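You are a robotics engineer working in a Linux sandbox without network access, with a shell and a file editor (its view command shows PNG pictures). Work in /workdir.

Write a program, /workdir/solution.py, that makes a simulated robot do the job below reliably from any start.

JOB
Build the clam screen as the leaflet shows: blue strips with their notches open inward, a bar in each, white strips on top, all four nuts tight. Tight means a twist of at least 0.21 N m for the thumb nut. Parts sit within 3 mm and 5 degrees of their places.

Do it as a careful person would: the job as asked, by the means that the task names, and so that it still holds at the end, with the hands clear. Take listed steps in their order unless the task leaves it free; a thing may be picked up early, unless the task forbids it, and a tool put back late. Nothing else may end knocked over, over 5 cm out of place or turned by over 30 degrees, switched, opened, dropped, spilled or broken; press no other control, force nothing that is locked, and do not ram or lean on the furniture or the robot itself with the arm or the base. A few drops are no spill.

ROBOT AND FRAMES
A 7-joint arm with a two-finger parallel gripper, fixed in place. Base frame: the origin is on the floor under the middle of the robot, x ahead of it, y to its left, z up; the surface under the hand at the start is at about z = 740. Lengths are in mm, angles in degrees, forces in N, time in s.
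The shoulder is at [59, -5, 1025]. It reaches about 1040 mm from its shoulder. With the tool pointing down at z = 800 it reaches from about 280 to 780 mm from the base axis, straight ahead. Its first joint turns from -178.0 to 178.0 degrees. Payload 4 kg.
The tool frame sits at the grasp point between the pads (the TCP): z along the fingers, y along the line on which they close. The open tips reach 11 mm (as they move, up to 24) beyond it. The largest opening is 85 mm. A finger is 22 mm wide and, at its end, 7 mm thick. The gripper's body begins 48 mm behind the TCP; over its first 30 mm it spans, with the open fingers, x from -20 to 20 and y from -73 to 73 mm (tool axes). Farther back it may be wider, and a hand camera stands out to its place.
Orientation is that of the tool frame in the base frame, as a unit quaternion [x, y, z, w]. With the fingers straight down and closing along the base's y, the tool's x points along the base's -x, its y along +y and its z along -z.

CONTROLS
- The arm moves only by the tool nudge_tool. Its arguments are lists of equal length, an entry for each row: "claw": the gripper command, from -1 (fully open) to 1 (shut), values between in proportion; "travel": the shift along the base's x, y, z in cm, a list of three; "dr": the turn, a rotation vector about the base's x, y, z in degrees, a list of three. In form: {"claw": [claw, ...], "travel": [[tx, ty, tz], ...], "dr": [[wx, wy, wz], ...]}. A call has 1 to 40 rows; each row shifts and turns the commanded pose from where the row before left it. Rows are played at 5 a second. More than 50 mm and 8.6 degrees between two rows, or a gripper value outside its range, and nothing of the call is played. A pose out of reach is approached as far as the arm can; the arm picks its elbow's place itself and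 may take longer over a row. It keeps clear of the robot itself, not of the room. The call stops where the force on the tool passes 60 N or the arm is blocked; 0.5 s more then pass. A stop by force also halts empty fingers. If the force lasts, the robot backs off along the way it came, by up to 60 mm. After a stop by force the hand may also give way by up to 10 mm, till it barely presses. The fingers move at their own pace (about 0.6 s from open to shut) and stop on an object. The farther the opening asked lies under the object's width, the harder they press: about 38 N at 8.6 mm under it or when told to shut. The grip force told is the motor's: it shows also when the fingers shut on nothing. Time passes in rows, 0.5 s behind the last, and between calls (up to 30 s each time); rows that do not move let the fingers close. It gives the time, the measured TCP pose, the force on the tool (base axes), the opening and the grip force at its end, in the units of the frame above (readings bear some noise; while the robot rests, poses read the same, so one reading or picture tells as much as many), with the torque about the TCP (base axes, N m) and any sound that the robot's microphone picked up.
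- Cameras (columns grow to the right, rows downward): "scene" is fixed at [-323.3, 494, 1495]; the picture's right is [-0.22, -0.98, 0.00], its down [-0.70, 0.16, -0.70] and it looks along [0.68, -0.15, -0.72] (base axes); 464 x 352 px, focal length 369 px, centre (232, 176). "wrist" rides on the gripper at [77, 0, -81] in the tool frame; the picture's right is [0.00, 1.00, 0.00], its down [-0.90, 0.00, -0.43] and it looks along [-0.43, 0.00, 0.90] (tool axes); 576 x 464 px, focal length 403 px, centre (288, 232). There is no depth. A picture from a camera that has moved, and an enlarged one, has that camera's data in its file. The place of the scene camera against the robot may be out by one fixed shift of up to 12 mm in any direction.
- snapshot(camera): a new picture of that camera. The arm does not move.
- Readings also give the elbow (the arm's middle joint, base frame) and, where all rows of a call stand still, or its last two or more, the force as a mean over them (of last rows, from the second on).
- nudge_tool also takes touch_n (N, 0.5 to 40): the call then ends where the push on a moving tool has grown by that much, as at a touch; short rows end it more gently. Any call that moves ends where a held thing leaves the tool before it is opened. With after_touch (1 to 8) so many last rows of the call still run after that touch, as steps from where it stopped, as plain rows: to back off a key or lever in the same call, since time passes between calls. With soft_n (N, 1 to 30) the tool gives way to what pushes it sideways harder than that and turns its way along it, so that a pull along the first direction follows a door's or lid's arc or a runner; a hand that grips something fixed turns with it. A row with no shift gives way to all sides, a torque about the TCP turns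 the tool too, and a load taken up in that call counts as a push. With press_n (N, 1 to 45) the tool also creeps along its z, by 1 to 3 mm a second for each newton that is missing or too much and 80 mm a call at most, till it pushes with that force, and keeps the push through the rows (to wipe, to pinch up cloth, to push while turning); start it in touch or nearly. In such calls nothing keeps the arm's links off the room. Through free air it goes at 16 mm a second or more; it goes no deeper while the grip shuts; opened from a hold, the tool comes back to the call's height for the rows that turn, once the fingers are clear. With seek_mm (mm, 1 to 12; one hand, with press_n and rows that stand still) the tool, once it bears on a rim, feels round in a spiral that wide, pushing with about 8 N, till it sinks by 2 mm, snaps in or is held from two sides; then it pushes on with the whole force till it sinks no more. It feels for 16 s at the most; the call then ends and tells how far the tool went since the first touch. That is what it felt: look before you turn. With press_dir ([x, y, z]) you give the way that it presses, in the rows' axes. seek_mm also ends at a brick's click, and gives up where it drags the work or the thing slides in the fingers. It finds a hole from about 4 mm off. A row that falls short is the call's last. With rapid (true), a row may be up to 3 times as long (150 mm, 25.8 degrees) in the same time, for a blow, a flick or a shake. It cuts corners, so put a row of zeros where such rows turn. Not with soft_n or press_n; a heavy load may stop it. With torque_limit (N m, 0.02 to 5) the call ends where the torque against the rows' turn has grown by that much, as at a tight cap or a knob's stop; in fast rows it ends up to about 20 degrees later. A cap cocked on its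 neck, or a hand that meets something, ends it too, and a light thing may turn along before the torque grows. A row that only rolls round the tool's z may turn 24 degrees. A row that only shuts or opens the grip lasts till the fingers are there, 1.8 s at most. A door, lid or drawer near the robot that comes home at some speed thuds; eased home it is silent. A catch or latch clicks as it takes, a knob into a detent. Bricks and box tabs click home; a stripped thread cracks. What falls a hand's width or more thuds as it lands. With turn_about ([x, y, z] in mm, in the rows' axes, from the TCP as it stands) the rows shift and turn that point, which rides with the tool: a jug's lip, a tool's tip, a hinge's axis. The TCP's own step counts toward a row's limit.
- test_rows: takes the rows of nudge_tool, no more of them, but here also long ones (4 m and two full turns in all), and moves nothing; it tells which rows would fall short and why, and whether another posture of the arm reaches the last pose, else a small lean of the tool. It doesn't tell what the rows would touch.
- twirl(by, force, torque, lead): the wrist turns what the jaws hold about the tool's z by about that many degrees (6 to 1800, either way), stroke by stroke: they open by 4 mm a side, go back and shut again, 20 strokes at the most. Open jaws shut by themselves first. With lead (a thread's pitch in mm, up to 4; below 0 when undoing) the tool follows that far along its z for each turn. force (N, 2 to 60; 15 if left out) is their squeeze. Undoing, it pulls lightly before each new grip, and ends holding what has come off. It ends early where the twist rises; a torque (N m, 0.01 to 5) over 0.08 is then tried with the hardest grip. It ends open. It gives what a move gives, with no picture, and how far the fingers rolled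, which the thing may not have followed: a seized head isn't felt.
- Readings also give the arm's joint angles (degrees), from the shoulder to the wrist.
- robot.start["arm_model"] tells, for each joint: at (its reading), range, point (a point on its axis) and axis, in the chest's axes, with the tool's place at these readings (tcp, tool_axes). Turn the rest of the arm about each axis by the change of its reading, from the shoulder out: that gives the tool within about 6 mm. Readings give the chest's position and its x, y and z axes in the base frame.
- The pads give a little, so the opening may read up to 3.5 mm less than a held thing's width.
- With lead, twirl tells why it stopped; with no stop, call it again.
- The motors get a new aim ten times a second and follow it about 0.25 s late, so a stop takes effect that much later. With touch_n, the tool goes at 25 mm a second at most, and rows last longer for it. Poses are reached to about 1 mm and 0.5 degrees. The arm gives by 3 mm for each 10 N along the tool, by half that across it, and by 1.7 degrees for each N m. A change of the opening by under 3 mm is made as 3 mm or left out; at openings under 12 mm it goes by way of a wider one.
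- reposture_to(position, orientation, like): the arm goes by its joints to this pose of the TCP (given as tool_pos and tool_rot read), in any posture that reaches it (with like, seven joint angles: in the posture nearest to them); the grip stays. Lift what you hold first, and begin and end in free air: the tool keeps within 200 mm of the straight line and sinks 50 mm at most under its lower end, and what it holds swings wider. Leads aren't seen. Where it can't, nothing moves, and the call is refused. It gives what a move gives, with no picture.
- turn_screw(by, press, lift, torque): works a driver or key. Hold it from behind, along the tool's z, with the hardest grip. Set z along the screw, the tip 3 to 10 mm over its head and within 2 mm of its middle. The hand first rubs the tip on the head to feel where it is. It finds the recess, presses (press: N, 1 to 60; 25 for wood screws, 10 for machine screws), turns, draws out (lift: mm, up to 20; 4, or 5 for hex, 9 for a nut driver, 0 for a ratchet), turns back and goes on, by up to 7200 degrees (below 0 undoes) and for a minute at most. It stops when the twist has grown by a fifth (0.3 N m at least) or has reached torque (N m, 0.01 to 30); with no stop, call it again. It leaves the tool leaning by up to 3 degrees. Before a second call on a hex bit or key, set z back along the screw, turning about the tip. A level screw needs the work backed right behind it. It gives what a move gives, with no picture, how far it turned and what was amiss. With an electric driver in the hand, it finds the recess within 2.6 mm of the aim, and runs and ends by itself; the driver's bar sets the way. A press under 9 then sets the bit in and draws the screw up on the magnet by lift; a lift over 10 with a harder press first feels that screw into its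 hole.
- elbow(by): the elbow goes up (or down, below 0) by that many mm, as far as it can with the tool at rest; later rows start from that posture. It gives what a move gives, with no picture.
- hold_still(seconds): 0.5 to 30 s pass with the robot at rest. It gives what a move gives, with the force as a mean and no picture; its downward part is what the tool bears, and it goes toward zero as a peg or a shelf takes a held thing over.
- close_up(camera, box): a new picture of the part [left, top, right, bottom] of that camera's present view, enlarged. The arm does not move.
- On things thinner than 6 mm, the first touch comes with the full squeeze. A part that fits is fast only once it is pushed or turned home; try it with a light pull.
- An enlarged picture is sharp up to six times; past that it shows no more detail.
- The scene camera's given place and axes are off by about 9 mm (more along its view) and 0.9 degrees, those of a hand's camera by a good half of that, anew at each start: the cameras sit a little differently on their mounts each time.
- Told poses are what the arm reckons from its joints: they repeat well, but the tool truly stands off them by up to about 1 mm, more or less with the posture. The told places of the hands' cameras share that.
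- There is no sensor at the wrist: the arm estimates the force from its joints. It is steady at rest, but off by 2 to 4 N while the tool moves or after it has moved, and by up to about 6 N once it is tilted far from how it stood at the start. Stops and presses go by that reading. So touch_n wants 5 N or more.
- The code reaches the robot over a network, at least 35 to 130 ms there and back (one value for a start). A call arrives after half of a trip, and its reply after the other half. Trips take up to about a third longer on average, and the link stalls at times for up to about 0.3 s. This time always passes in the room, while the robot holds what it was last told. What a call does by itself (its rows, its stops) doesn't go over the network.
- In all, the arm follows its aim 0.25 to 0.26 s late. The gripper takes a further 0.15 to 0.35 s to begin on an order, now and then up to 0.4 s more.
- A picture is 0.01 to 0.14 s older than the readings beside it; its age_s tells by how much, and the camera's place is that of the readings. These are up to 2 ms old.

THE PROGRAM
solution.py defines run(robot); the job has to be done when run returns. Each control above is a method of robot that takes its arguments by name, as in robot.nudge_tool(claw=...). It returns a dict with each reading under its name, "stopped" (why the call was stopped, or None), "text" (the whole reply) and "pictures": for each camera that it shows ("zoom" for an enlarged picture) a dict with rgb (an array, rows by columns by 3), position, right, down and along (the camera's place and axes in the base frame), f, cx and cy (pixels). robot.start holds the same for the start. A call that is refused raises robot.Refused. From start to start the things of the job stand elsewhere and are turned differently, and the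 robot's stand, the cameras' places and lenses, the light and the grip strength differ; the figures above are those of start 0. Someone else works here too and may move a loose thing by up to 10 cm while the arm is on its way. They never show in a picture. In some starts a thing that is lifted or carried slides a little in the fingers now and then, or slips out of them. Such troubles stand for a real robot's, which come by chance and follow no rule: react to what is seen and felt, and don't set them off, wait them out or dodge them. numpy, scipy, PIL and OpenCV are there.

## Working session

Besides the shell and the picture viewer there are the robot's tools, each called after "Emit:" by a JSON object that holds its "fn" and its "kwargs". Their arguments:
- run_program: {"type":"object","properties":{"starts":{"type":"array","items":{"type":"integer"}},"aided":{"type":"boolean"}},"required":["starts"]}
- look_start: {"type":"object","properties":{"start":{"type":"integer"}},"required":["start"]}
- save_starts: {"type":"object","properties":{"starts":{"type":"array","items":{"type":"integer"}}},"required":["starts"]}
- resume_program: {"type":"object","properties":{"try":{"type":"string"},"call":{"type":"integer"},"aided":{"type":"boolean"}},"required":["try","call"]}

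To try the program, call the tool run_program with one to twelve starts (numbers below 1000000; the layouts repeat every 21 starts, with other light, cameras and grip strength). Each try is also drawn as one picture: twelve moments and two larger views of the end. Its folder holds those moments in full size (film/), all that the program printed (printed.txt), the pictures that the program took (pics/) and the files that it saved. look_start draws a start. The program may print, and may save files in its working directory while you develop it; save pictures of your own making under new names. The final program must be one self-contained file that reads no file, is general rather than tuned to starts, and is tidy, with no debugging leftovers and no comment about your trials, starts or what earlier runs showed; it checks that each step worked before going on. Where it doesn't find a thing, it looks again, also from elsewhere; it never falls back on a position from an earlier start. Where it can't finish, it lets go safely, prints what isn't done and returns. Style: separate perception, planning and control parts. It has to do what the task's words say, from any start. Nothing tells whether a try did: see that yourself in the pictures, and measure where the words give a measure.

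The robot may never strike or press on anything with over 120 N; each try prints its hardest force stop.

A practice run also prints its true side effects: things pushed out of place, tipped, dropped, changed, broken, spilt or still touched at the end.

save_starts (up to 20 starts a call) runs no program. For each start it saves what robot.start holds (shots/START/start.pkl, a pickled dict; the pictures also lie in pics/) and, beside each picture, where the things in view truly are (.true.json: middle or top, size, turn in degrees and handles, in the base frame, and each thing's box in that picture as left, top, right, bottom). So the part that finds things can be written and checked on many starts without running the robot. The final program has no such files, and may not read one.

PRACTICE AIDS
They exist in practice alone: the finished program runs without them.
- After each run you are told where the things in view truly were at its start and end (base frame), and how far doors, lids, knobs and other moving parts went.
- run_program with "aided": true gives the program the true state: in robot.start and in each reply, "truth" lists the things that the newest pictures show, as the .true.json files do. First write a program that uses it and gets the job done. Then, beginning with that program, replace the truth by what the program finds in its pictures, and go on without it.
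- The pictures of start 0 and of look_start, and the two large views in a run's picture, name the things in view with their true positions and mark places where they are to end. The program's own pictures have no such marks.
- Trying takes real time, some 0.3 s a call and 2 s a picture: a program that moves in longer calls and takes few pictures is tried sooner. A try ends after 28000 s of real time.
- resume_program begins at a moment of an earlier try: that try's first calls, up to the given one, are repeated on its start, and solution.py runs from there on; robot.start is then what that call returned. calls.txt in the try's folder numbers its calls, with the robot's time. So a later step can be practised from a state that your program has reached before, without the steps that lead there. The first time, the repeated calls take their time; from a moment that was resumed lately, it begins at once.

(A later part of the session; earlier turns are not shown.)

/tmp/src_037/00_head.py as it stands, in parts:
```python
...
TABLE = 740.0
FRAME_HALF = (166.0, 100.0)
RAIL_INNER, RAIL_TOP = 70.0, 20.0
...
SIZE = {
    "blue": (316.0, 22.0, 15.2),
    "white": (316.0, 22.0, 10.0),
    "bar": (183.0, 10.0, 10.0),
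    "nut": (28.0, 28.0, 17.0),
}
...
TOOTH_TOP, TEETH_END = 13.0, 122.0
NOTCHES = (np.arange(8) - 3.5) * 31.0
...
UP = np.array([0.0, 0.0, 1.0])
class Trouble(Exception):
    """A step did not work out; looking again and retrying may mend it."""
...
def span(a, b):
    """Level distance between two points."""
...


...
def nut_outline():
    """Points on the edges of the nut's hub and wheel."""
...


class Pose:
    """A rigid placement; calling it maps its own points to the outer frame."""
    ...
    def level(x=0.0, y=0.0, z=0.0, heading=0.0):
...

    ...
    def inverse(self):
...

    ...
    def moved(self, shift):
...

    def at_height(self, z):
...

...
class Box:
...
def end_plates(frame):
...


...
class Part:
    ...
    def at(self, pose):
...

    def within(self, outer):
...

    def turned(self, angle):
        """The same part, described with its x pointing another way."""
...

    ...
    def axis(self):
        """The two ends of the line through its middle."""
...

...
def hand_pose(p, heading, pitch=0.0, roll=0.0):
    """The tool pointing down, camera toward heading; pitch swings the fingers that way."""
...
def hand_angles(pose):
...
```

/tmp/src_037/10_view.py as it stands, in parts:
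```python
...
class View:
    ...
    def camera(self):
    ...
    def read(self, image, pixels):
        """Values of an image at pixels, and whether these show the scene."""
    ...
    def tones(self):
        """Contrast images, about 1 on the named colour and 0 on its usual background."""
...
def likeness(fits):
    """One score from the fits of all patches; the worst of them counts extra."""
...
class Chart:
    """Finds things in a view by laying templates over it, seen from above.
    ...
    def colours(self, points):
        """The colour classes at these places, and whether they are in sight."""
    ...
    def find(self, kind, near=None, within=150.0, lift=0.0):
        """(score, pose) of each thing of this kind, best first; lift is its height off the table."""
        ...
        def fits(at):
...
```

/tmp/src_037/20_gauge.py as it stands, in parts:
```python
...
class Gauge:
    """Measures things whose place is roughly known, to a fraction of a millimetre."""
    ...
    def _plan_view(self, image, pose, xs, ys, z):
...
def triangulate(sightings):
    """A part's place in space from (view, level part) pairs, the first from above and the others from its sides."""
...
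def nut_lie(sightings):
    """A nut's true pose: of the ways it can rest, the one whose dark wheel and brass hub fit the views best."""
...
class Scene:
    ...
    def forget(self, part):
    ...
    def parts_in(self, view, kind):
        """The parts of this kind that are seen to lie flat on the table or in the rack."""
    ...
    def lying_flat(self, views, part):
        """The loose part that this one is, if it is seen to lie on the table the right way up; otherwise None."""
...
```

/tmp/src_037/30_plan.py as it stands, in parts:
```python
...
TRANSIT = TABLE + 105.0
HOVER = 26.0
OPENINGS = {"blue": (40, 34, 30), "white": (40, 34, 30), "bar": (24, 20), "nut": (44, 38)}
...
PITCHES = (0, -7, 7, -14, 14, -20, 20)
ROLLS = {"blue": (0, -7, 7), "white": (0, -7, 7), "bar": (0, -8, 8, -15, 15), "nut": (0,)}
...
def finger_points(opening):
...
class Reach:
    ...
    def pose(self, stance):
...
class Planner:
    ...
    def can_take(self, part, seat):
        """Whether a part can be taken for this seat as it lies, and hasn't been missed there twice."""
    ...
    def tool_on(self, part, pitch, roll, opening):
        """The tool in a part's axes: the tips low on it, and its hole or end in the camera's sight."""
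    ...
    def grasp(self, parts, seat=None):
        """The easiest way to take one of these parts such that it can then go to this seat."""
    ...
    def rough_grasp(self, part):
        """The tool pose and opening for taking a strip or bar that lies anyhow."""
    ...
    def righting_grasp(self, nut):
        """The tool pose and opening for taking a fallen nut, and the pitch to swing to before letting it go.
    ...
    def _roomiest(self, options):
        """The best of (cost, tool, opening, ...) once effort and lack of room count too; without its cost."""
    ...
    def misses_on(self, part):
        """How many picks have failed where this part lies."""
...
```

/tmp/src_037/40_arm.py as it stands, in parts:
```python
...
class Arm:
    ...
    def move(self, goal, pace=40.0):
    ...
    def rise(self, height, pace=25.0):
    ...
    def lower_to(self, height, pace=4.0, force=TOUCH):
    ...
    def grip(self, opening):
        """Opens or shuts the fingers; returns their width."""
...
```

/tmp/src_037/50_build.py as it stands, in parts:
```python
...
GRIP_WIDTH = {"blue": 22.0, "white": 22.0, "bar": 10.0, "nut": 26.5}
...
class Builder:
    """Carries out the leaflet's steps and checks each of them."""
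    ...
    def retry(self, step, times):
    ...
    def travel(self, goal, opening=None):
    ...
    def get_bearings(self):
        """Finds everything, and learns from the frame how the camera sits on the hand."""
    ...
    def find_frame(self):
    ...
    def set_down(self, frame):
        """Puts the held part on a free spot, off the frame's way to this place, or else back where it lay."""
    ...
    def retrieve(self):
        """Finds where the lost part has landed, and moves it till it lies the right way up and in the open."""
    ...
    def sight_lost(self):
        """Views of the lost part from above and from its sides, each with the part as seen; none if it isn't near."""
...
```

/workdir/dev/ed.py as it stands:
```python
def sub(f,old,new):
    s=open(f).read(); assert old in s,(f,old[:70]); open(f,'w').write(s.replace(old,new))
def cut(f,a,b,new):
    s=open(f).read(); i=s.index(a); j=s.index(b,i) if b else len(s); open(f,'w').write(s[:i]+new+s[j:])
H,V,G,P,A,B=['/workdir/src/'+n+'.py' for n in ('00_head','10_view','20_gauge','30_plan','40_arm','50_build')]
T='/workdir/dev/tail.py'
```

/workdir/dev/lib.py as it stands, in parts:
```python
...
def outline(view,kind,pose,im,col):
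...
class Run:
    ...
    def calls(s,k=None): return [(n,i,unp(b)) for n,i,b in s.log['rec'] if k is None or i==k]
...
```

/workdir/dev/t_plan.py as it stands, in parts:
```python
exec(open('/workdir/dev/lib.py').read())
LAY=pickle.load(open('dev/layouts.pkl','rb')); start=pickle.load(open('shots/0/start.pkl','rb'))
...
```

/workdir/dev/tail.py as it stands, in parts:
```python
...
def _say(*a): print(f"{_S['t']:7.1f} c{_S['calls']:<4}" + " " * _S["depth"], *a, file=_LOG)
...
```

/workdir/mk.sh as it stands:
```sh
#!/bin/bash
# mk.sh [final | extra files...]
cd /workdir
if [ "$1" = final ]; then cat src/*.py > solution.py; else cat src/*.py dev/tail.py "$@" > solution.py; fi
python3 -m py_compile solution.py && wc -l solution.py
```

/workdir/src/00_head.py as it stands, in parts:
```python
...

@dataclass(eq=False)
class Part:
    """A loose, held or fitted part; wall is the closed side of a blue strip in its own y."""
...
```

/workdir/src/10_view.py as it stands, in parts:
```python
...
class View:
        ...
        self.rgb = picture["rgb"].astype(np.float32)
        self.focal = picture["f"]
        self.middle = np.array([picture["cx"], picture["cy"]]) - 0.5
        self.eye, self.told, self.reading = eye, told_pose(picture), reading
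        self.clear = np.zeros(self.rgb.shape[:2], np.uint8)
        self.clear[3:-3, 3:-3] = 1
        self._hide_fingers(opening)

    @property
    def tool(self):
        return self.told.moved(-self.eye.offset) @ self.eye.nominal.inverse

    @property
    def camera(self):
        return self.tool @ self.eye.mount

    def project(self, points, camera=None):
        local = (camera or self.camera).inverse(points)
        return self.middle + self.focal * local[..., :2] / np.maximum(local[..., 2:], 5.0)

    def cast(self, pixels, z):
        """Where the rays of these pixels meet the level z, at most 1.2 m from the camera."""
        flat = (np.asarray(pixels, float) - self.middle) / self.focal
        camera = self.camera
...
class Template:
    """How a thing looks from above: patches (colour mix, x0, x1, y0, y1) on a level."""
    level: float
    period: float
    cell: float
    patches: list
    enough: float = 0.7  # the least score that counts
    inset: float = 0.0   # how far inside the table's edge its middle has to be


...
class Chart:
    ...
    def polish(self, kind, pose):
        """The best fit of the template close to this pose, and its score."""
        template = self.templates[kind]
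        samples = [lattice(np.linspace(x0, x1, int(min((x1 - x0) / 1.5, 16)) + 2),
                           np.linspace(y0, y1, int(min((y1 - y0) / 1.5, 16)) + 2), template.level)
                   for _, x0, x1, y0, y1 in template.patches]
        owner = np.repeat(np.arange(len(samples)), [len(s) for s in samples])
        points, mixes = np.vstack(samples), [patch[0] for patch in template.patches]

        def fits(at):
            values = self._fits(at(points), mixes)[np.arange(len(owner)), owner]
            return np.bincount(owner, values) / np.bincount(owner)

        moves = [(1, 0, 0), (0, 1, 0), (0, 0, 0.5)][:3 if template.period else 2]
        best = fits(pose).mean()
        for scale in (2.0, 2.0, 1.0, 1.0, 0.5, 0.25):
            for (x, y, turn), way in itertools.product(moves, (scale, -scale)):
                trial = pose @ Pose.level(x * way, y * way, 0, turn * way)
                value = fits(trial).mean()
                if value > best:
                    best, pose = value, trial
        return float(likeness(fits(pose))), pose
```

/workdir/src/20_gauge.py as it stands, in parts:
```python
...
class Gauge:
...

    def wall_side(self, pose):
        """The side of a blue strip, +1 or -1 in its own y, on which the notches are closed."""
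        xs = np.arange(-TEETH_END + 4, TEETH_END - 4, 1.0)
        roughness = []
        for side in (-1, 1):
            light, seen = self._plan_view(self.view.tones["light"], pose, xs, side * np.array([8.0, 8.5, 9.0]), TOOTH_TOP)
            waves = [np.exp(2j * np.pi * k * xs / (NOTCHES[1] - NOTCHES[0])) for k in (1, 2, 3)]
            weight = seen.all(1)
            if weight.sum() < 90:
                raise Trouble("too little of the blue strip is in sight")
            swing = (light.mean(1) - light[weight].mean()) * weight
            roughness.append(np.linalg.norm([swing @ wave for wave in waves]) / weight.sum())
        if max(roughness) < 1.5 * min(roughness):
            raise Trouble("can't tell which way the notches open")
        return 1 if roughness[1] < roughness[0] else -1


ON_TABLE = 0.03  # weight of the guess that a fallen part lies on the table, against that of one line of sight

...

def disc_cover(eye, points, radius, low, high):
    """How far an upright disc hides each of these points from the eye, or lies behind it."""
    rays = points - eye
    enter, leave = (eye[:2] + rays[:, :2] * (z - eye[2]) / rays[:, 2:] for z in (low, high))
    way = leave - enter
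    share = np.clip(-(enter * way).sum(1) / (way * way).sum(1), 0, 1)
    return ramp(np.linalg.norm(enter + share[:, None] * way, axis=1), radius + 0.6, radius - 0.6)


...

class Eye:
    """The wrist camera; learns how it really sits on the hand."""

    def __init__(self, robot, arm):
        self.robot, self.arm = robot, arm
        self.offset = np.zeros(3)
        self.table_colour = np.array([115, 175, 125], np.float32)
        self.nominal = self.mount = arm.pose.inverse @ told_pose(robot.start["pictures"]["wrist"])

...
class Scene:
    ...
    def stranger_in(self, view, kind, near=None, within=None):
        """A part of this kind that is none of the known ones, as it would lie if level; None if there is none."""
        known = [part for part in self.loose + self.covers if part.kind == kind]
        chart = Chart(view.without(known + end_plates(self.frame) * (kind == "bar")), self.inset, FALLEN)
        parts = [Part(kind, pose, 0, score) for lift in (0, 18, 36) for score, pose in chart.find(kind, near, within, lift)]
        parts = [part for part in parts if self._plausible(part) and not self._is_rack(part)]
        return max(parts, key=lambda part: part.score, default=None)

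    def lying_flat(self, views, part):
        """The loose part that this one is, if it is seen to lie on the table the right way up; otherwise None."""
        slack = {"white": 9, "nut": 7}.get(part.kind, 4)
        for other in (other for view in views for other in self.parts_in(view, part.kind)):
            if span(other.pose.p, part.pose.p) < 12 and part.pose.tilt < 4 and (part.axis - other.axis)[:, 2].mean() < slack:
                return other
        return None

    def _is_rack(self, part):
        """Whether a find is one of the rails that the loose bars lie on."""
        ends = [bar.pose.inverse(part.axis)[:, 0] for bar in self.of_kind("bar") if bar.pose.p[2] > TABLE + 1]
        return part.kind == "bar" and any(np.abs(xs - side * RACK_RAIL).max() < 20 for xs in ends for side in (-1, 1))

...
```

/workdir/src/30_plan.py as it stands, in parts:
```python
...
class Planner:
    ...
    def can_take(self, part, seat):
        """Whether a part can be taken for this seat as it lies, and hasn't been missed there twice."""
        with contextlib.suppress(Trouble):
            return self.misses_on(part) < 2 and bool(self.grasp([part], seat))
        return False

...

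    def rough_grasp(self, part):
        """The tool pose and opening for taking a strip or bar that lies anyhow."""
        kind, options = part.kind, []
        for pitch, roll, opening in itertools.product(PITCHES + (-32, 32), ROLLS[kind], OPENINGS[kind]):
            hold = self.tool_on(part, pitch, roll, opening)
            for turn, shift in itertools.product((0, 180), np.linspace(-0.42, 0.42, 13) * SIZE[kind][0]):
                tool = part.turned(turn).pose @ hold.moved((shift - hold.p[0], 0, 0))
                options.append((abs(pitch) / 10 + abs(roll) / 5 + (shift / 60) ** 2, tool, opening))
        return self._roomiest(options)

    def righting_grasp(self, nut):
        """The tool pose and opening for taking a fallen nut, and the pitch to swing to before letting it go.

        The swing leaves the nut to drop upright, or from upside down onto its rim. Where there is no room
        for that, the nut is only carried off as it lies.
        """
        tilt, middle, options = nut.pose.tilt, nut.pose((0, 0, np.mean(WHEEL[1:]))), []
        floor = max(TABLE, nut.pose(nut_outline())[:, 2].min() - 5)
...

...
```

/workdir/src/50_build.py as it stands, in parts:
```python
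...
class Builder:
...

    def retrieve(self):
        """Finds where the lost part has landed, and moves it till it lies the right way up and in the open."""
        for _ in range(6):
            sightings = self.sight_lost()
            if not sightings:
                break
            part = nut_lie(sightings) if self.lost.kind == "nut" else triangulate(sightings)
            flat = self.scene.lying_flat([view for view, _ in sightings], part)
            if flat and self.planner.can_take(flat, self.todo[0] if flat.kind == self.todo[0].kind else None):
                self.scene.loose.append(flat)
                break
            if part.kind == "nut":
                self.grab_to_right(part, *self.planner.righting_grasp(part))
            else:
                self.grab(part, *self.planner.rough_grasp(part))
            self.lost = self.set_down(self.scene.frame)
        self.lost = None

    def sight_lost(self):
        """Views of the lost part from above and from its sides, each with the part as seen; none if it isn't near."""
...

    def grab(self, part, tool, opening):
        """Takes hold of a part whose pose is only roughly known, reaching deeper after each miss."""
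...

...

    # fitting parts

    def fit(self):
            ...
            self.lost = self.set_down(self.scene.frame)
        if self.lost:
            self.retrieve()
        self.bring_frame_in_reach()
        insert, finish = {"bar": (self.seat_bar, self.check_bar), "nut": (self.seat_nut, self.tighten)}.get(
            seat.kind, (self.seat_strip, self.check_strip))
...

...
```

View /workdir/runs/039_start4211/film.png

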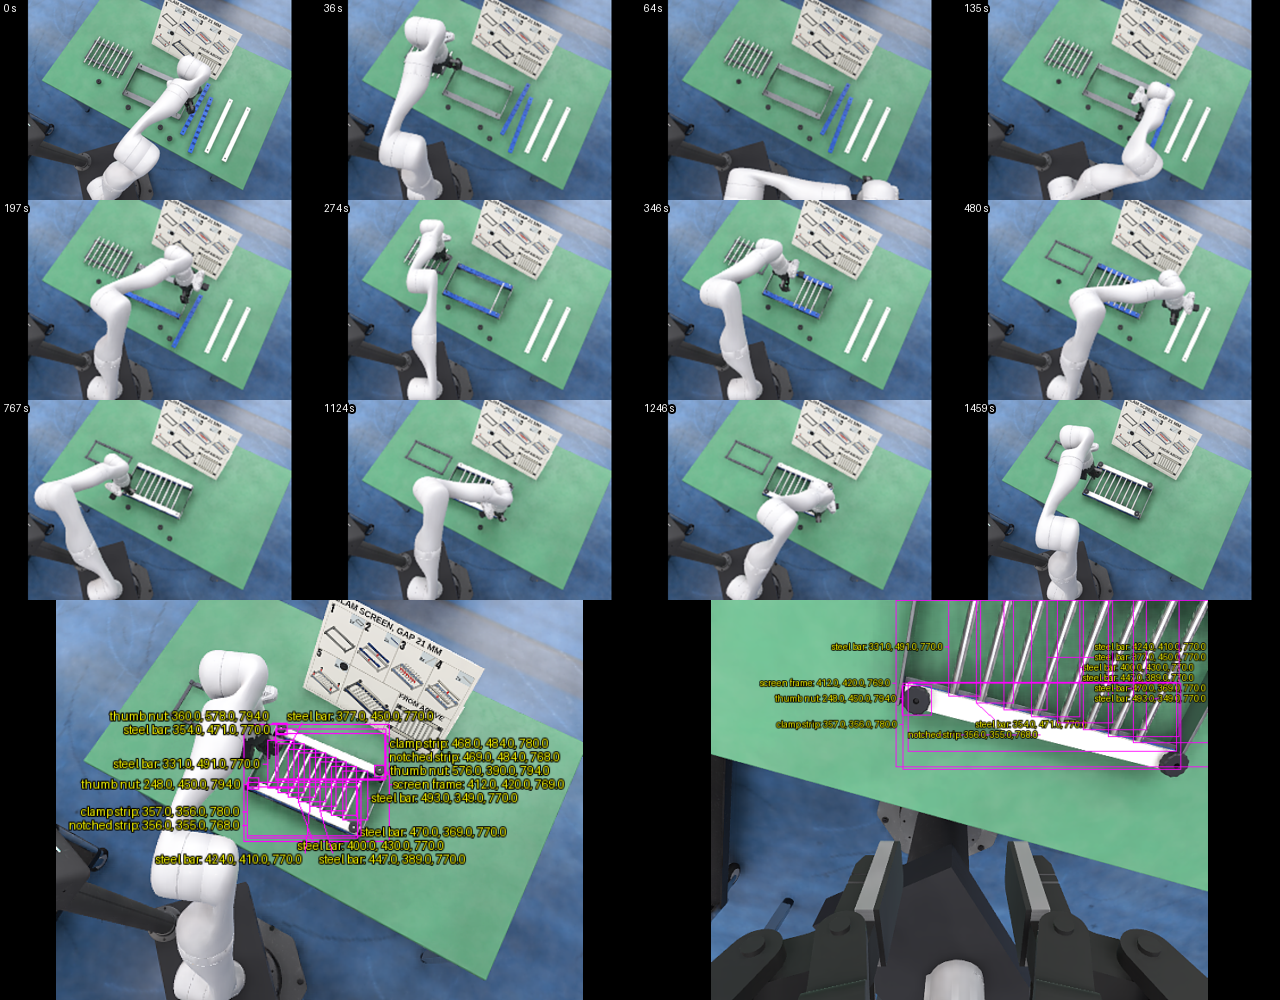

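```bash
cd /workdir && cat > /tmp/e1.py <<'EOF'
import sys; sys.path.insert(0,'/workdir/dev')
from ed import *
sub(H,'''@dataclass(eq=False)
class Part:''','''def bare_steel(frame):
    """The parts of the frame that the strips leave in sight."""
    return end_plates(frame) + [
        Box(frame @ Pose.level(heading=heading), (-FRAME_HALF[0], y, 0), (FRAME_HALF[0], y + 3, RAIL_TOP))
        for heading in (0, 180) for y in (RAIL_INNER, FRAME_HALF[1] - 3)]


@dataclass(eq=False)
class Part:''')
sub(V,'''    """How a thing looks from above: patches (colour mix, x0, x1, y0, y1) on a level."""''',
 '''    """How a thing looks from above: patches (colour mix, x0, x1, y0, y1) on a level; the first mix is its own."""''')
sub(V,'''        """The best fit of the template close to this pose, and its score."""''','''        """The best fit of the template close to this pose, and its score; 0 if the thing itself is mostly hidden."""''')
sub(V,'''        return float(likeness(fits(pose))), pose
''','''        in_sight = self.colours(pose(points[[mixes[k] == mixes[0] for k in owner]]))[1].mean()
        return float(likeness(fits(pose)) * (in_sight > 0.35)), pose
''')
cut(G,'    def wall_side(self, pose):','ON_TABLE = ','''    def notching(self, pose, y, z):
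        """How clearly the notches show along a line of a blue strip: over 1 if they do, nan if it is out of sight."""
        xs = np.arange(4 - TEETH_END, TEETH_END - 4, 1.0)
        light, seen = self._plan_view(self.view.tones["light"], pose, xs, y + np.array([-0.5, 0, 0.5]), z)
        xs, light = xs[seen.all(1)], light.mean(1)[seen.all(1)]
        if len(xs) < 90:
            return np.nan
        waves = np.exp(2j * np.pi * np.outer((1, 2, 3), xs) / (NOTCHES[1] - NOTCHES[0]))
        return float(np.linalg.norm(waves @ (light / light.mean() - 1)) / len(xs) / 0.02)

    def wall_side(self, pose):
        """The side of a blue strip, +1 or -1 in its own y, on which the notches are closed; 0 if it is overturned."""
        right, left = (self.notching(pose, side * 8.5, TOOTH_TOP) for side in (-1, 1))
        if np.isnan(left + right):
            raise Trouble("too little of the blue strip is in sight")
        return int(right > max(1, 1.5 * left)) - int(left > max(1, 1.5 * right))


''')
sub(G,'''def disc_cover(''','''def notches_leftward(sightings, strip):
    """A blue strip, described so that the side on which the views show more of its notches is its +y."""
    half, votes = SIZE["blue"][2] / 2, []
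    for view, _ in sightings[1:]:
        side = np.sign(strip.pose.inverse(view.camera.p)[1])
        votes.append(side * (Gauge(view).notching(strip.pose, side * half, half) - 1))
    return strip.turned(0 if np.nansum(votes) >= 0 else 180)


def disc_cover(''')
sub(G,'''class Eye:''','''def locate(sightings):
    """The fallen part that these sightings show; None if there are none, or if they put it below the table."""
    if not sightings:
        return None
    if sightings[0][1].kind == "nut":
        return nut_lie(sightings)
    part = triangulate(sightings)
    if part.axis[:, 2].min() < TABLE - 8:
        return None
    return notches_leftward(sightings, part) if part.kind == "blue" else part


class Eye:''')
sub(G,'known + end_plates(self.frame) * (kind == "bar")','known + bare_steel(self.frame) * (kind == "bar")')
cut(G,'    def lying_flat(','    def _is_rack','''    def lying_flat(self, views, part):
        """The loose part that this one is, if it is seen to lie flat on the table; the first view is from above."""
        slack = {"white": 9, "nut": 7}.get(part.kind, 4)
        for other in (other for view in views for other in self.parts_in(view, part.kind)):
            if span(other.pose.p, part.pose.p) < 12 and part.pose.tilt < 4 and (part.axis - other.axis)[:, 2].mean() < slack:
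                other.wall = Gauge(views[0]).wall_side(other.pose) if other.kind == "blue" else 0
                return other
        return None

''')
sub(H,'''    @property
    def box(self):
        length''','''    @property
    def overturned(self):
        """Whether it is a blue strip that, looked at closely, doesn't show its notches from above."""
        return self.kind == "blue" and not self.wall

    @property
    def box(self):
        length''')
sub(P,'return self.misses_on(part) < 2 and bool(self.grasp([part], seat))','return not part.overturned and self.misses_on(part) < 2 and bool(self.grasp([part], seat))')
cut(P,'    def rough_grasp(','    def righting_grasp','''    def rough_grasp(self, part, lean=0):
        """The tool pose and opening for taking a strip or bar that lies anyhow; lean rolls the hand about its x."""
        kind, options = part.kind, []
        for pitch, opening, turn in itertools.product(PITCHES + (-32, 32), OPENINGS[kind], (0, 180)):
            for roll in (-lean if turn else lean,) if lean else ROLLS[kind]:
                hold = self.tool_on(part, pitch, roll, opening)
                for shift in np.linspace(-0.42, 0.42, 13) * SIZE[kind][0]:
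                    tool = part.turned(turn).pose @ hold.moved((shift - hold.p[0], 0, 0))
                    options.append((abs(pitch) / 10 + abs(roll) / 5 + (shift / 60) ** 2, tool, opening))
        return self._roomiest(options)

''')
cut(B,'    def retrieve(self):','    def sight_lost','''    def retrieve(self):
        """Finds where the lost part has landed, and moves it till it lies the right way up and in the open."""
        for _ in range(6):
            sightings = self.sight_lost()
            part = locate(sightings)
            if part is None:
                break
            flat = self.scene.lying_flat([view for view, _ in sightings], part)
            if flat and self.planner.can_take(flat, self.todo[0] if flat.kind == self.todo[0].kind else None):
                self.scene.loose.append(flat)
                break
            if part.kind == "nut":
                self.right_nut(part)
            else:
                self.lay_out(part, overturned=bool(flat and flat.overturned))
        self.lost = None

''')
cut(B,'    def grab(self, part, tool, opening):','    # fitting parts','''    def right_nut(self, nut):
        tool, opening, pitch = self.planner.righting_grasp(nut)
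        self.grab(nut, tool, opening)
        self.drop_swung(nut_outline(), pitch, 0)

    def lay_out(self, part, overturned):
        """Moves a strip or bar into the open. A strip that is overturned, or felt to be on its side, is tipped over."""
        self.grab(part, *self.planner.rough_grasp(part))
        on_side = part.kind != "bar" and self.arm.width < GRIP_WIDTH[part.kind] - 4
        self.lost = self.set_down(self.scene.frame)
        if overturned or on_side:
            self.tip_over(self.lost, on_side)

    def tip_over(self, strip, on_side):
        """Takes a strip by its top with the hand leaning one way, and lets it topple to its -y leaning the other."""
        tool, opening = self.planner.rough_grasp(strip, lean=-20)
        self.grab(strip, tool.moved(7 * on_side * UP), opening)
        _, pitch, roll = hand_angles(tool)
        self.drop_swung(strip.at(Pose()).outline(), pitch, -2 * roll)
        self.arm.move(self.arm.aim.moved(self.lost.pose.R @ (0, -30 * np.sign(-roll), 2)), pace=6)

    def grab(self, part, tool, opening):
        """Takes hold of a part whose pose is only roughly known, reaching deeper after each miss."""
        room = tool(finger_points(GRIP_WIDTH[part.kind]))[:, 2].min() - TABLE - 1
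        deeper = min(1 + 3 * self.planner.misses_on(part), room)
        self.planner.failed_picks.append(tool)
        self.travel(tool.at_height(max(TRANSIT, tool.p[2] + HOVER)), opening)
        self.arm.lower_to(tool.p[2] - deeper)
        if self.arm.pose.p[2] > tool.p[2] + 12 or not 6 < self.arm.grip(0) < GRIP_WIDTH[part.kind] + 5:
            raise Trouble(f"missed the fallen {part.kind} part")
        self.origin = self.arm.pose
        self.held = part.within(self.origin.inverse)
        self.arm.rise(30, pace=8)

    def drop_swung(self, outline, pitch, roll):
        """Sets the held part down with the hand swung to these angles, as low as its outline and the fingers allow."""
        heading = hand_angles(self.origin)[0]
        swung = hand_pose(self.origin.p, heading, pitch, roll)
        points = (swung @ self.held.pose)(outline)
        lowest = min(points[:, 2].min(), swung(finger_points(self.arm.width))[:, 2].min() - 2)
        self.held = self.held.at(swung.inverse @ Pose.level(*points.mean(0)[:2], lowest, heading))
        self.lost = self.set_down(self.scene.frame)

''')
sub(B,'''        if self.lost:
            self.retrieve()
''','''        if self.lost:
            self.retrieve()
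            self.find_frame()
''')
EOF
python3 /tmp/e1.py && ./mk.sh && cat dev/lib.py && cat dev/show.sh dev/sum.sh dev/tr.sh
```

```text
2265 solution.py
import glob,pickle,sys,time,numpy as np
np.set_printoptions(suppress=True,linewidth=200,precision=2)
exec(''.join(open(f).read() for f in sorted(glob.glob('/workdir/src/*.py'))))
from PIL import Image,ImageDraw
class FakeEye:
    def __init__(s):
        s.nominal=Pose((77,0,-80.9),euler('xyz',-25.5,0,90)); s.mount=s.nominal; s.offset=np.zeros(3); s.slack=10; s.table_colour=np.array([95,150,100.])
KIND={'screen frame':'frame','steel bar':'bar','notched strip':'blue','clamp strip':'white','thumb nut':'nut'}
def truths(L):
    T=[]
    for l in L:
        for t in (l.get('truth') or l['o'].get('truth') or []):
            k=KIND.get(t['name']); c=np.array(t['centre'])
            if k and not any(k==a and span(c,b)<5 for a,b,_ in T): T.append((k,c,t['yaw']+(90 if k=='bar' else 0)))
    return T
def outline(view,kind,pose,im,col):
    if kind=='leaflet': P=[(0,-212,0),(0,212,0),(157,212,267),(157,-212,267)]
    else:
        a,b,h=(332,200,20) if kind=='frame' else SIZE[kind]; P=[(-a/2,-b/2,h),(a/2,-b/2,h),(a/2,b/2,h),(-a/2,b/2,h)]
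    cv2.polylines(im,[(view.project(pose(P))*16).astype(np.int32)],True,col,1,cv2.LINE_AA,4)

TRACES=[]
_Trace=Trace
class Trace(_Trace):
    def __init__(s,view,tone,pose,edges,reach,least=0.1):
        super().__init__(view,tone,pose,edges,reach,least); s.pose,s.edges=pose,edges; TRACES[:]=[s]
def overlay(v,z=1):
    im=cv2.resize(v.rgb.astype(np.uint8),None,fx=z,fy=z,interpolation=cv2.INTER_CUBIC)
    cs,_=cv2.findContours(cv2.resize(v.clear,None,fx=z,fy=z,interpolation=cv2.INTER_NEAREST),cv2.RETR_LIST,cv2.CHAIN_APPROX_SIMPLE); cv2.drawContours(im,cs,-1,(255,0,255),1)
    for tr in TRACES:
        for p in tr.view.project(tr.pose(tr.edges[:,0])): cv2.circle(im,tuple(((p+.5)*z-.5).clip(-1e4,1e4).round().astype(int).tolist()),1,(255,0,0),-1)
        for p in tr.pixels: cv2.circle(im,tuple(((p+.5)*z-.5).round().astype(int).tolist()),1,(255,255,0),-1)
    TRACES.clear()
    return im
def sheet(ims,cols,f='/tmp/a.png'):
    ims=list(ims)+[np.zeros_like(ims[0])]*(-len(ims)%cols)
    Image.fromarray(np.vstack([np.hstack(ims[i:i+cols]) for i in range(0,len(ims),cols)])).save(f)

import json,io
class _U(pickle.Unpickler):
    def find_class(s,m,n): return globals()[n] if n in ('Pose','Part','Grasp') else super().find_class(m,n)
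def unp(b): return _U(io.BytesIO(b)).load()
def show(p): return np.r_[p.p,Rotation.from_matrix(p.R).as_euler('ZYX',degrees=True)]
class Run:
    def __init__(s,d):
        s.d=glob.glob(f'/workdir/runs/{d}*')[0]; s.log=pickle.load(open(s.d+'/log.pkl','rb')); s.files=[f for f in sorted(glob.glob(s.d+'/pics/*wrist.png'),key=lambda f:int(f.split('/')[-1].split('_')[0])) if not f.split('/')[-1].startswith('000')]
        s.files=s.files[len(s.files)-len(s.log['views']):]
    def view(s,k):
        m=s.log['views'][k]; f=s.files[k-1]; j=json.load(open(f[:-4]+'.json')); j['rgb']=np.array(Image.open(f).convert('RGB'))
        e=FakeEye(); e.nominal=Pose(*m['eye'][0]); e.mount=Pose(*m['eye'][1]); e.offset=m['eye'][2]; e.table_colour=np.float32(m['table'])
        return View(j,e,Pose(*m['reading']),m['width'])
    def calls(s,k=None): return [(n,i,unp(b)) for n,i,b in s.log['rec'] if k is None or i==k]
    def state(s,k):
        c=s.log['views'][k]['call']; return unp([b for n,cc,b in s.log['check'] if cc<=c][-1])
def plot(sc,frames=(),marks=()):
    im=np.full((800,800,3),255,np.uint8); P=lambda p:np.c_[(p[:,0]+200)*.55,800-(p[:,1]+300)*.55].astype(np.int32)
    for p in P(SURROUNDINGS[sc.bare]): cv2.circle(im,tuple(p.tolist()),1,(0,190,0),-1)
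    for p in sc.loose: cv2.polylines(im,[cv2.convexHull(P(p.outline()))],True,(0,0,0))
    for f in (sc.frame,*frames): cv2.polylines(im,[cv2.convexHull(P(f(lattice((-166,166),(-100,100),0))))],True,(0,0,255))
    for r in (340,690,760): cv2.polylines(im,[P(r*unit(np.arange(-50,101.))+(59,-5,0))],False,(255,0,255))
    for m in marks: cv2.circle(im,tuple(P(m[None])[0].tolist()),3,(255,0,0),-1)
    return im
#!/bin/bash
# show.sh run t0 t1 [drop-regex]
awk -v a=$2 -v b=$3 '$1>a && $1<b' /workdir/runs/$1*/log.txt | sed -e 's/  */ /g' -e 's/ -\?0\. -\?0\. *\]/]/g' -e "s/{'touch_n': \([0-9.]*\)}/T\1/" -e 's/stopped in row \([0-9]*\): the force on the tool changed.*/TOUCH\1/' -e "${Q:-s/ q \[[^]]*\]//}" -e 's/ c[0-9]* / /' | grep -v "spot_frame\|find_frame\|> fit\|recover\|stranger_in\|> let_go\|> look_for\|> find \|> pick\|sight_lost\|= gauge_held\|= grasp\|${4:-zzzz}" | cut -c1-${W:-150}
#!/bin/bash
# sum.sh prefix : short digest of runs
for r in /workdir/runs/$1*; do echo "== $(basename $r)"; sed -e 's/  */ /g' $r/log.txt | awk '
/= underside/{ if($6!=u){u=$6}; next}
/c[0-9]* u /{printf "u%s ",$4; next}
/press_n/{printf "J(%.0f) ",u; next}
/ nudge 39 \[/{printf "O(%.0f) ",u; next}
/= strip_lift/{printf "L%s ",$6; next}
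/= wall_beyond/{printf "W%s ",$6; next}
/ twirl /{match($0,/rolled.: [-0-9.]*/); printf "t%d%s ",substr($0,RSTART+9,RLENGTH-9),($0~/torque asked/?"!":""); next}
/= touch_top/{printf "top%s ",$6; next}
/> clear_or_draw/{printf "DRAW "; next}
/> set_down/{printf "SETDOWN "; next}
/> survey/{printf "S "; next}
/TROUBLE|Error|Traceback/{print "\n  " substr($0,1,150)}
END{print ""}'; done
#!/bin/bash
# tr.sh run [before] [after] [max] : log lines around troubles
grep -m ${4:-3} -B${2:-8} -A${3:-2} '!! TROUBLE' /workdir/runs/$1*/log.txt | sed -e 's/  */ /g' -e 's/ 0\. 0\. *\]/]/g' -e "s/{'touch_n': \([0-9.]*\)}/T\1/" -e 's/stopped in row \([0-9]*\): the force on the tool changed.*/TOUCH\1/' | cut -c1-${W:-190}
```

```bash
cd /workdir && cat > /tmp/e2.py <<'EOF'
import sys; sys.path.insert(0,'/workdir/dev')
from ed import *
sub(B,'''self.lost.pose.R @ (0, -30 * np.sign(-roll), 2)), pace=6)
''','''self.lost.pose.R @ (0, 30 * np.sign(roll), 2)), pace=6)
        self.planner.failed_picks.clear()
''')
EOF
python3 /tmp/e2.py
cat > /tmp/x13.py <<'EOF'

def _upset(self, n):
    part = self.find(self.todo[0])[0]; self.scene.forget(part)
    self.grab(part, *self.planner.rough_grasp(part)); strip = self.set_down(self.scene.frame)
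    strip = strip.turned(180 * ((part.wall > 0) == (n % 2 == 0)))
    tool, opening = self.planner.rough_grasp(strip, lean=-20)
    self.grab(strip, tool, opening); _, pitch, roll = hand_angles(tool)
    self.drop_swung(strip.at(Pose()).outline(), pitch, -2.6 * roll)
    self.arm.move(self.arm.aim.moved(self.lost.pose.R @ (0, 30 * np.sign(roll), 2)), pace=6)
    self.planner.failed_picks.clear()
    if n >= 2:
        s = self.sight_lost(); p = locate(s).turned(180)
        self.lay_out(p, False)
def _build(self):
    self.get_bearings()
    for n in range(4):
        _say("EXP upset", n)
        self.retry(lambda: _upset(self, n), 2)
        _say("EXP retrieve", n)
        self.retry(lambda: (self.held and self.set_down(self.scene.frame), self.retrieve()), 4)
Builder.build = _build
EOF
./mk.sh /tmp/x13.py
cat > /tmp/t_wall.py <<'EOF'
exec(open('/workdir/dev/lib.py').read())
for d in sorted(glob.glob('/workdir/runs/03[06]_*')):
    r=Run(d.split('/')[-1]); out=[]
    for n,i,(a,k) in r.calls():
        if n=='wall_side':
            g=Gauge(r.view(i)); out.append('%d:%.1f/%.1f'%(i,*(g.notching(a[0],s*8.5,13) for s in(-1,1))))
        if n=='tri' and a[1].kind=='blue':
            i,p=a[0][0]; v=r.view(i); f=Chart(v).find('blue',p.pose.p,40)
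            if f: out.append('T%d:%.1f/%.1f'%(i,*(Gauge(v).notching(f[0][1],s*8.5,13) for s in(-1,1)))+' sides '+str([round(Gauge(r.view(j)).notching(a[1].pose,np.sign(a[1].pose.inverse(r.view(j).camera.p)[1])*7.6,7.6),1) for j,_ in a[0][1:]]))
    print(d[-13:],*out)
EOF
python3 /tmp/t_wall.py
```

```text
2287 solution.py
/030_start325 18:5.6/0.2 24:5.4/0.2
/030_start348 18:4.7/0.3 21:4.8/0.6 28:4.8/0.1
/030_start371 18:4.2/0.3 24:3.8/0.4
/030_start393 18:4.1/0.2 18:4.2/0.2 24:3.9/0.2
/030_start415 18:4.3/0.3 18:4.3/0.2 24:4.2/0.1
/030_start437 20:4.4/0.1 26:4.4/0.3
/030_start459 18:4.0/0.1 25:4.0/0.2
/030_start481 20:4.5/0.1 20:4.4/0.5 26:4.0/0.4
/036_start134 20:4.2/0.1 20:4.1/0.1 T23:0.1/0.1 sides [0.2, 0.1] T26:0.1/0.1 sides [0.1, 0.2] 29:3.9/0.2 35:0.1/0.1 37:0.1/0.1 39:0.1/0.1 41:0.1/0.1 43:0.1/0.1 45:0.1/0.1 47:0.1/0.1 49:0.1/0.1 51:0.1/0.1 53:0.1/0.1 55:0.1/0.1 57:0.1/0.1
/036_start136 18:2.9/0.2 T24:1.8/0.4 sides [2.3, 0.1] 27:2.9/0.2 T36:1.8/0.2 sides [1.1, 0.1] T39:1.5/0.1 sides [2.9, 0.1] 42:3.0/0.1 T73:1.9/0.1 sides [1.8, 0.1] 76:2.5/0.3 T79:2.3/0.7 sides [2.5, 0.2] 82:2.1/0.5
/036_start137 18:4.2/0.4 T24:4.0/0.5 sides [4.4, 0.1] 27:4.1/0.1 33:4.4/0.1 T36:4.0/0.5 sides [3.4, 0.1] 39:4.4/0.6
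/036_start138 18:4.0/0.2 T21:0.2/0.2 sides [1.0, 0.3] 24:4.3/0.2 32:0.2/0.6 35:0.2/0.3 38:0.3/0.3 40:0.2/0.2 42:0.3/0.4 44:0.3/0.2 46:0.2/0.2 48:0.2/0.2 50:0.2/0.1 T52:0.4/0.3 sides [1.6, 0.2] T55:0.2/0.6 sides [1.6, 0.2] T59:0.3/0.3 sides [0.2, 0.1] 62:0.2/0.1 65:0.2/0.2
```

Emit:
{"fn": "run_program", "kwargs": {"starts": [134,136,138,105], "aided": true}}

```text
start 134: the program ran to its end; ended at 640 s after 336 calls; force stops 0; side effects: none; picture: runs/040_start134/film.png
truly, at the start (base frame, mm): screen frame middle [402.0, 526.0, 769.0], turned -54.0 degrees; steel bar middle [-30.0, 767.0, 750.0], turned -60.0 degrees; steel bar middle [-18.0, 740.0, 750.0], turned -60.0 degrees; steel bar middle [-2.0, 714.0, 750.0], turned -60.0 degrees; steel bar middle [16.0, 690.0, 750.0], turned -60.0 degrees; steel bar middle [31.0, 664.0, 750.0], turned -60.0 degrees; steel bar middle [44.0, 637.0, 750.0], turned -60.0 degrees; steel bar middle [56.0, 609.0, 750.0], turned -60.0 degrees; steel bar middle [72.0, 584.0, 750.0], turned -60.0 degrees; notched strip middle [483.0, 296.0, 748.0], turned 47.0 degrees; clamp strip middle [575.0, 195.0, 745.0], turned -120.0 degrees; notched strip middle [510.0, 254.0, 748.0], turned 44.0 degrees; clamp strip middle [761.0, 213.0, 745.0], turned 37.0 degrees; thumb nut middle [366.0, 305.0, 748.0], turned 74.0 degrees; thumb nut middle [285.0, 401.0, 748.0], turned 76.0 degrees; thumb nut middle [210.0, 414.0, 748.0], turned -39.0 degrees
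truly, at the end (base frame, mm): screen frame middle [402.0, 526.0, 769.0], turned -54.0 degrees; steel bar middle [-30.0, 767.0, 750.0], turned -60.0 degrees; steel bar middle [-18.0, 740.0, 750.0], turned -60.0 degrees; steel bar middle [-2.0, 714.0, 750.0], turned -60.0 degrees; steel bar middle [16.0, 690.0, 750.0], turned -60.0 degrees; steel bar middle [31.0, 664.0, 750.0], turned -60.0 degrees; steel bar middle [44.0, 637.0, 750.0], turned -60.0 degrees; steel bar middle [56.0, 609.0, 750.0], turned -60.0 degrees; steel bar middle [72.0, 584.0, 750.0], turned -60.0 degrees; notched strip middle [585.0, 378.0, 748.0], turned 46.0 degrees; clamp strip middle [575.0, 195.0, 745.0], turned -120.0 degrees; notched strip middle [588.0, 368.0, 763.0], turned -135.0 degrees; clamp strip middle [761.0, 213.0, 745.0], turned 37.0 degrees; thumb nut middle [366.0, 305.0, 748.0], turned 74.0 degrees; thumb nut middle [285.0, 401.0, 748.0], turned 76.0 degrees; thumb nut middle [210.0, 414.0, 748.0], turned -39.0 degrees
Not finished: a blue part lies askew. Still to fit: blue, blue, bar, bar, bar, bar, bar, bar, bar, bar, white, white, nut, nut, nut, nut.
troubles: 3

start 136: the program ran to its end; ended at 238 s after 126 calls; force stops 0; side effects: screen clamp0 on the floor; picture: runs/040_start136/film.png
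truly, at the start (base frame, mm): screen frame middle [389.0, 370.0, 769.0], turned -47.0 degrees; steel bar middle [83.0, 682.0, 750.0], turned -23.0 degrees; steel bar middle [109.0, 668.0, 750.0], turned -23.0 degrees; steel bar middle [137.0, 657.0, 750.0], turned -23.0 degrees; steel bar middle [166.0, 648.0, 750.0], turned -23.0 degrees; steel bar middle [194.0, 637.0, 750.0], turned -23.0 degrees; steel bar middle [220.0, 622.0, 750.0], turned -23.0 degrees; steel bar middle [247.0, 608.0, 750.0], turned -23.0 degrees; steel bar middle [275.0, 597.0, 750.0], turned -23.0 degrees; notched strip middle [499.0, 195.0, 748.0], turned 47.0 degrees; clamp strip middle [572.0, 97.0, 745.0], turned 38.0 degrees; notched strip middle [509.0, 133.0, 748.0], turned 47.0 degrees; clamp strip middle [725.0, 31.0, 745.0], turned 57.0 degrees; thumb nut middle [212.0, 329.0, 748.0], turned -146.0 degrees; thumb nut middle [151.0, 440.0, 748.0], turned 177.0 degrees; thumb nut middle [349.0, 206.0, 748.0], turned 77.0 degrees
truly, at the end (base frame, mm): screen frame middle [389.0, 370.0, 769.0], turned -47.0 degrees; steel bar middle [83.0, 682.0, 750.0], turned -23.0 degrees; steel bar middle [109.0, 668.0, 750.0], turned -23.0 degrees; steel bar middle [137.0, 657.0, 750.0], turned -23.0 degrees; steel bar middle [166.0, 648.0, 750.0], turned -23.0 degrees; steel bar middle [194.0, 637.0, 750.0], turned -23.0 degrees; steel bar middle [220.0, 622.0, 750.0], turned -23.0 degrees; steel bar middle [247.0, 608.0, 750.0], turned -23.0 degrees; steel bar middle [275.0, 597.0, 750.0], turned -23.0 degrees; notched strip middle [663.0, 230.0, 748.0], turned 29.0 degrees; clamp strip middle [347.0, -194.0, 5.0], turned -66.0 degrees; notched strip middle [33.0, 443.0, 748.0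], turned -45.0 degrees; clamp strip middle [753.0, 3.0, 745.0], turned 59.0 degrees; thumb nut middle [212.0, 329.0, 748.0], turned -146.0 degrees; thumb nut middle [151.0, 440.0, 748.0], turned 177.0 degrees; thumb nut middle [349.0, 206.0, 748.0], turned 77.0 degrees
Not finished: missed the fallen blue part. Still to fit: blue, blue, bar, bar, bar, bar, bar, bar, bar, bar, white, white, nut, nut, nut, nut.
troubles: 2

start 138: the program ran to its end; ended at 355 s after 195 calls; force stops 0; side effects: none; picture: runs/040_start138/film.png
truly, at the start (base frame, mm): screen frame middle [426.0, 282.0, 769.0], turned -40.0 degrees; steel bar middle [147.0, 625.0, 750.0], turned -77.0 degrees; steel bar middle [151.0, 595.0, 750.0], turned -77.0 degrees; steel bar middle [159.0, 566.0, 750.0], turned -77.0 degrees; steel bar middle [169.0, 538.0, 750.0], turned -77.0 degrees; steel bar middle [177.0, 509.0, 750.0], turned -77.0 degrees; steel bar middle [181.0, 479.0, 750.0], turned -77.0 degrees; steel bar middle [186.0, 449.0, 750.0], turned -77.0 degrees; steel bar middle [194.0, 421.0, 750.0], turned -77.0 degrees; notched strip middle [657.0, 171.0, 748.0], turned 46.0 degrees; clamp strip middle [684.0, 73.0, 745.0], turned -126.0 degrees; notched strip middle [778.0, -79.0, 748.0], turned 51.0 degrees; clamp strip middle [713.0, 9.0, 745.0], turned 46.0 degrees; thumb nut middle [183.0, 274.0, 748.0], turned 11.0 degrees; thumb nut middle [515.0, 39.0, 748.0], turned 166.0 degrees; thumb nut middle [263.0, 202.0, 748.0], turned 149.0 degrees
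truly, at the end (base frame, mm): screen frame middle [426.0, 282.0, 769.0], turned -40.0 degrees; steel bar middle [147.0, 625.0, 750.0], turned -77.0 degrees; steel bar middle [151.0, 595.0, 750.0], turned -77.0 degrees; steel bar middle [159.0, 566.0, 750.0], turned -77.0 degrees; steel bar middle [169.0, 538.0, 750.0], turned -77.0 degrees; steel bar middle [177.0, 509.0, 750.0], turned -77.0 degrees; steel bar middle [181.0, 479.0, 750.0], turned -77.0 degrees; steel bar middle [186.0, 449.0, 750.0], turned -77.0 degrees; steel bar middle [194.0, 421.0, 750.0], turned -77.0 degrees; notched strip middle [660.0, 213.0, 748.0], turned 46.0 degrees; clamp strip middle [684.0, 73.0, 745.0], turned -126.0 degrees; notched strip middle [677.0, 194.0, 751.0], turned 44.0 degrees; clamp strip middle [714.0, 10.0, 745.0], turned 46.0 degrees; thumb nut middle [183.0, 274.0, 748.0], turned 11.0 degrees; thumb nut middle [515.0, 39.0, 748.0], turned 166.0 degrees; thumb nut middle [263.0, 202.0, 748.0], turned 149.0 degrees
Not finished: a blue part lies askew. Still to fit: blue, blue, bar, bar, bar, bar, bar, bar, bar, bar, white, white, nut, nut, nut, nut.
troubles: 3

start 105: the program ran to its end; ended at 159 s after 91 calls; force stops 0; side effects: none; picture: runs/040_start105/film.png
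truly, at the start (base frame, mm): screen frame middle [434.0, 371.0, 769.0], turned -48.0 degrees; steel bar middle [112.0, 705.0, 750.0], turned -34.0 degrees; steel bar middle [135.0, 685.0, 750.0], turned -34.0 degrees; steel bar middle [161.0, 669.0, 750.0], turned -34.0 degrees; steel bar middle [187.0, 656.0, 750.0], turned -34.0 degrees; steel bar middle [213.0, 639.0, 750.0], turned -34.0 degrees; steel bar middle [236.0, 620.0, 750.0], turned -34.0 degrees; steel bar middle [259.0, 601.0, 750.0], turned -34.0 degrees; steel bar middle [285.0, 585.0, 750.0], turned -34.0 degrees; notched strip middle [618.0, 240.0, 748.0], turned 43.0 degrees; clamp strip middle [831.0, 216.0, 745.0], turned -130.0 degrees; notched strip middle [660.0, 154.0, 748.0], turned 51.0 degrees; clamp strip middle [760.0, -23.0, 745.0], turned 24.0 degrees; thumb nut middle [297.0, 253.0, 748.0], turned -73.0 degrees; thumb nut middle [352.0, 211.0, 748.0], turned 87.0 degrees; thumb nut middle [147.0, 496.0, 748.0], turned -32.0 degrees
truly, at the end (base frame, mm): screen frame middle [434.0, 371.0, 769.0], turned -48.0 degrees; steel bar middle [112.0, 705.0, 750.0], turned -34.0 degrees; steel bar middle [135.0, 685.0, 750.0], turned -34.0 degrees; steel bar middle [161.0, 669.0, 750.0], turned -34.0 degrees; steel bar middle [187.0, 656.0, 750.0], turned -34.0 degrees; steel bar middle [213.0, 639.0, 750.0], turned -34.0 degrees; steel bar middle [236.0, 620.0, 750.0], turned -34.0 degrees; steel bar middle [259.0, 601.0, 750.0], turned -34.0 degrees; steel bar middle [285.0, 585.0, 750.0], turned -34.0 degrees; notched strip middle [625.0, 247.0, 748.0], turned 45.0 degrees; clamp strip middle [831.0, 216.0, 745.0], turned -130.0 degrees; notched strip middle [660.0, 154.0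, 748.0], turned 51.0 degrees; thumb nut middle [297.0, 253.0, 748.0], turned -73.0 degrees; thumb nut middle [352.0, 211.0, 748.0], turned 87.0 degrees; thumb nut middle [147.0, 496.0, 748.0], turned -32.0 degrees; thumb nut middle [411.0, 126.0, 748.0], turned -43.0 degrees
Not finished: missed the fallen blue part. Still to fit: blue, blue, bar, bar, bar, bar, bar, bar, bar, bar, white, white, nut, nut, nut, nut.
troubles: 2
```

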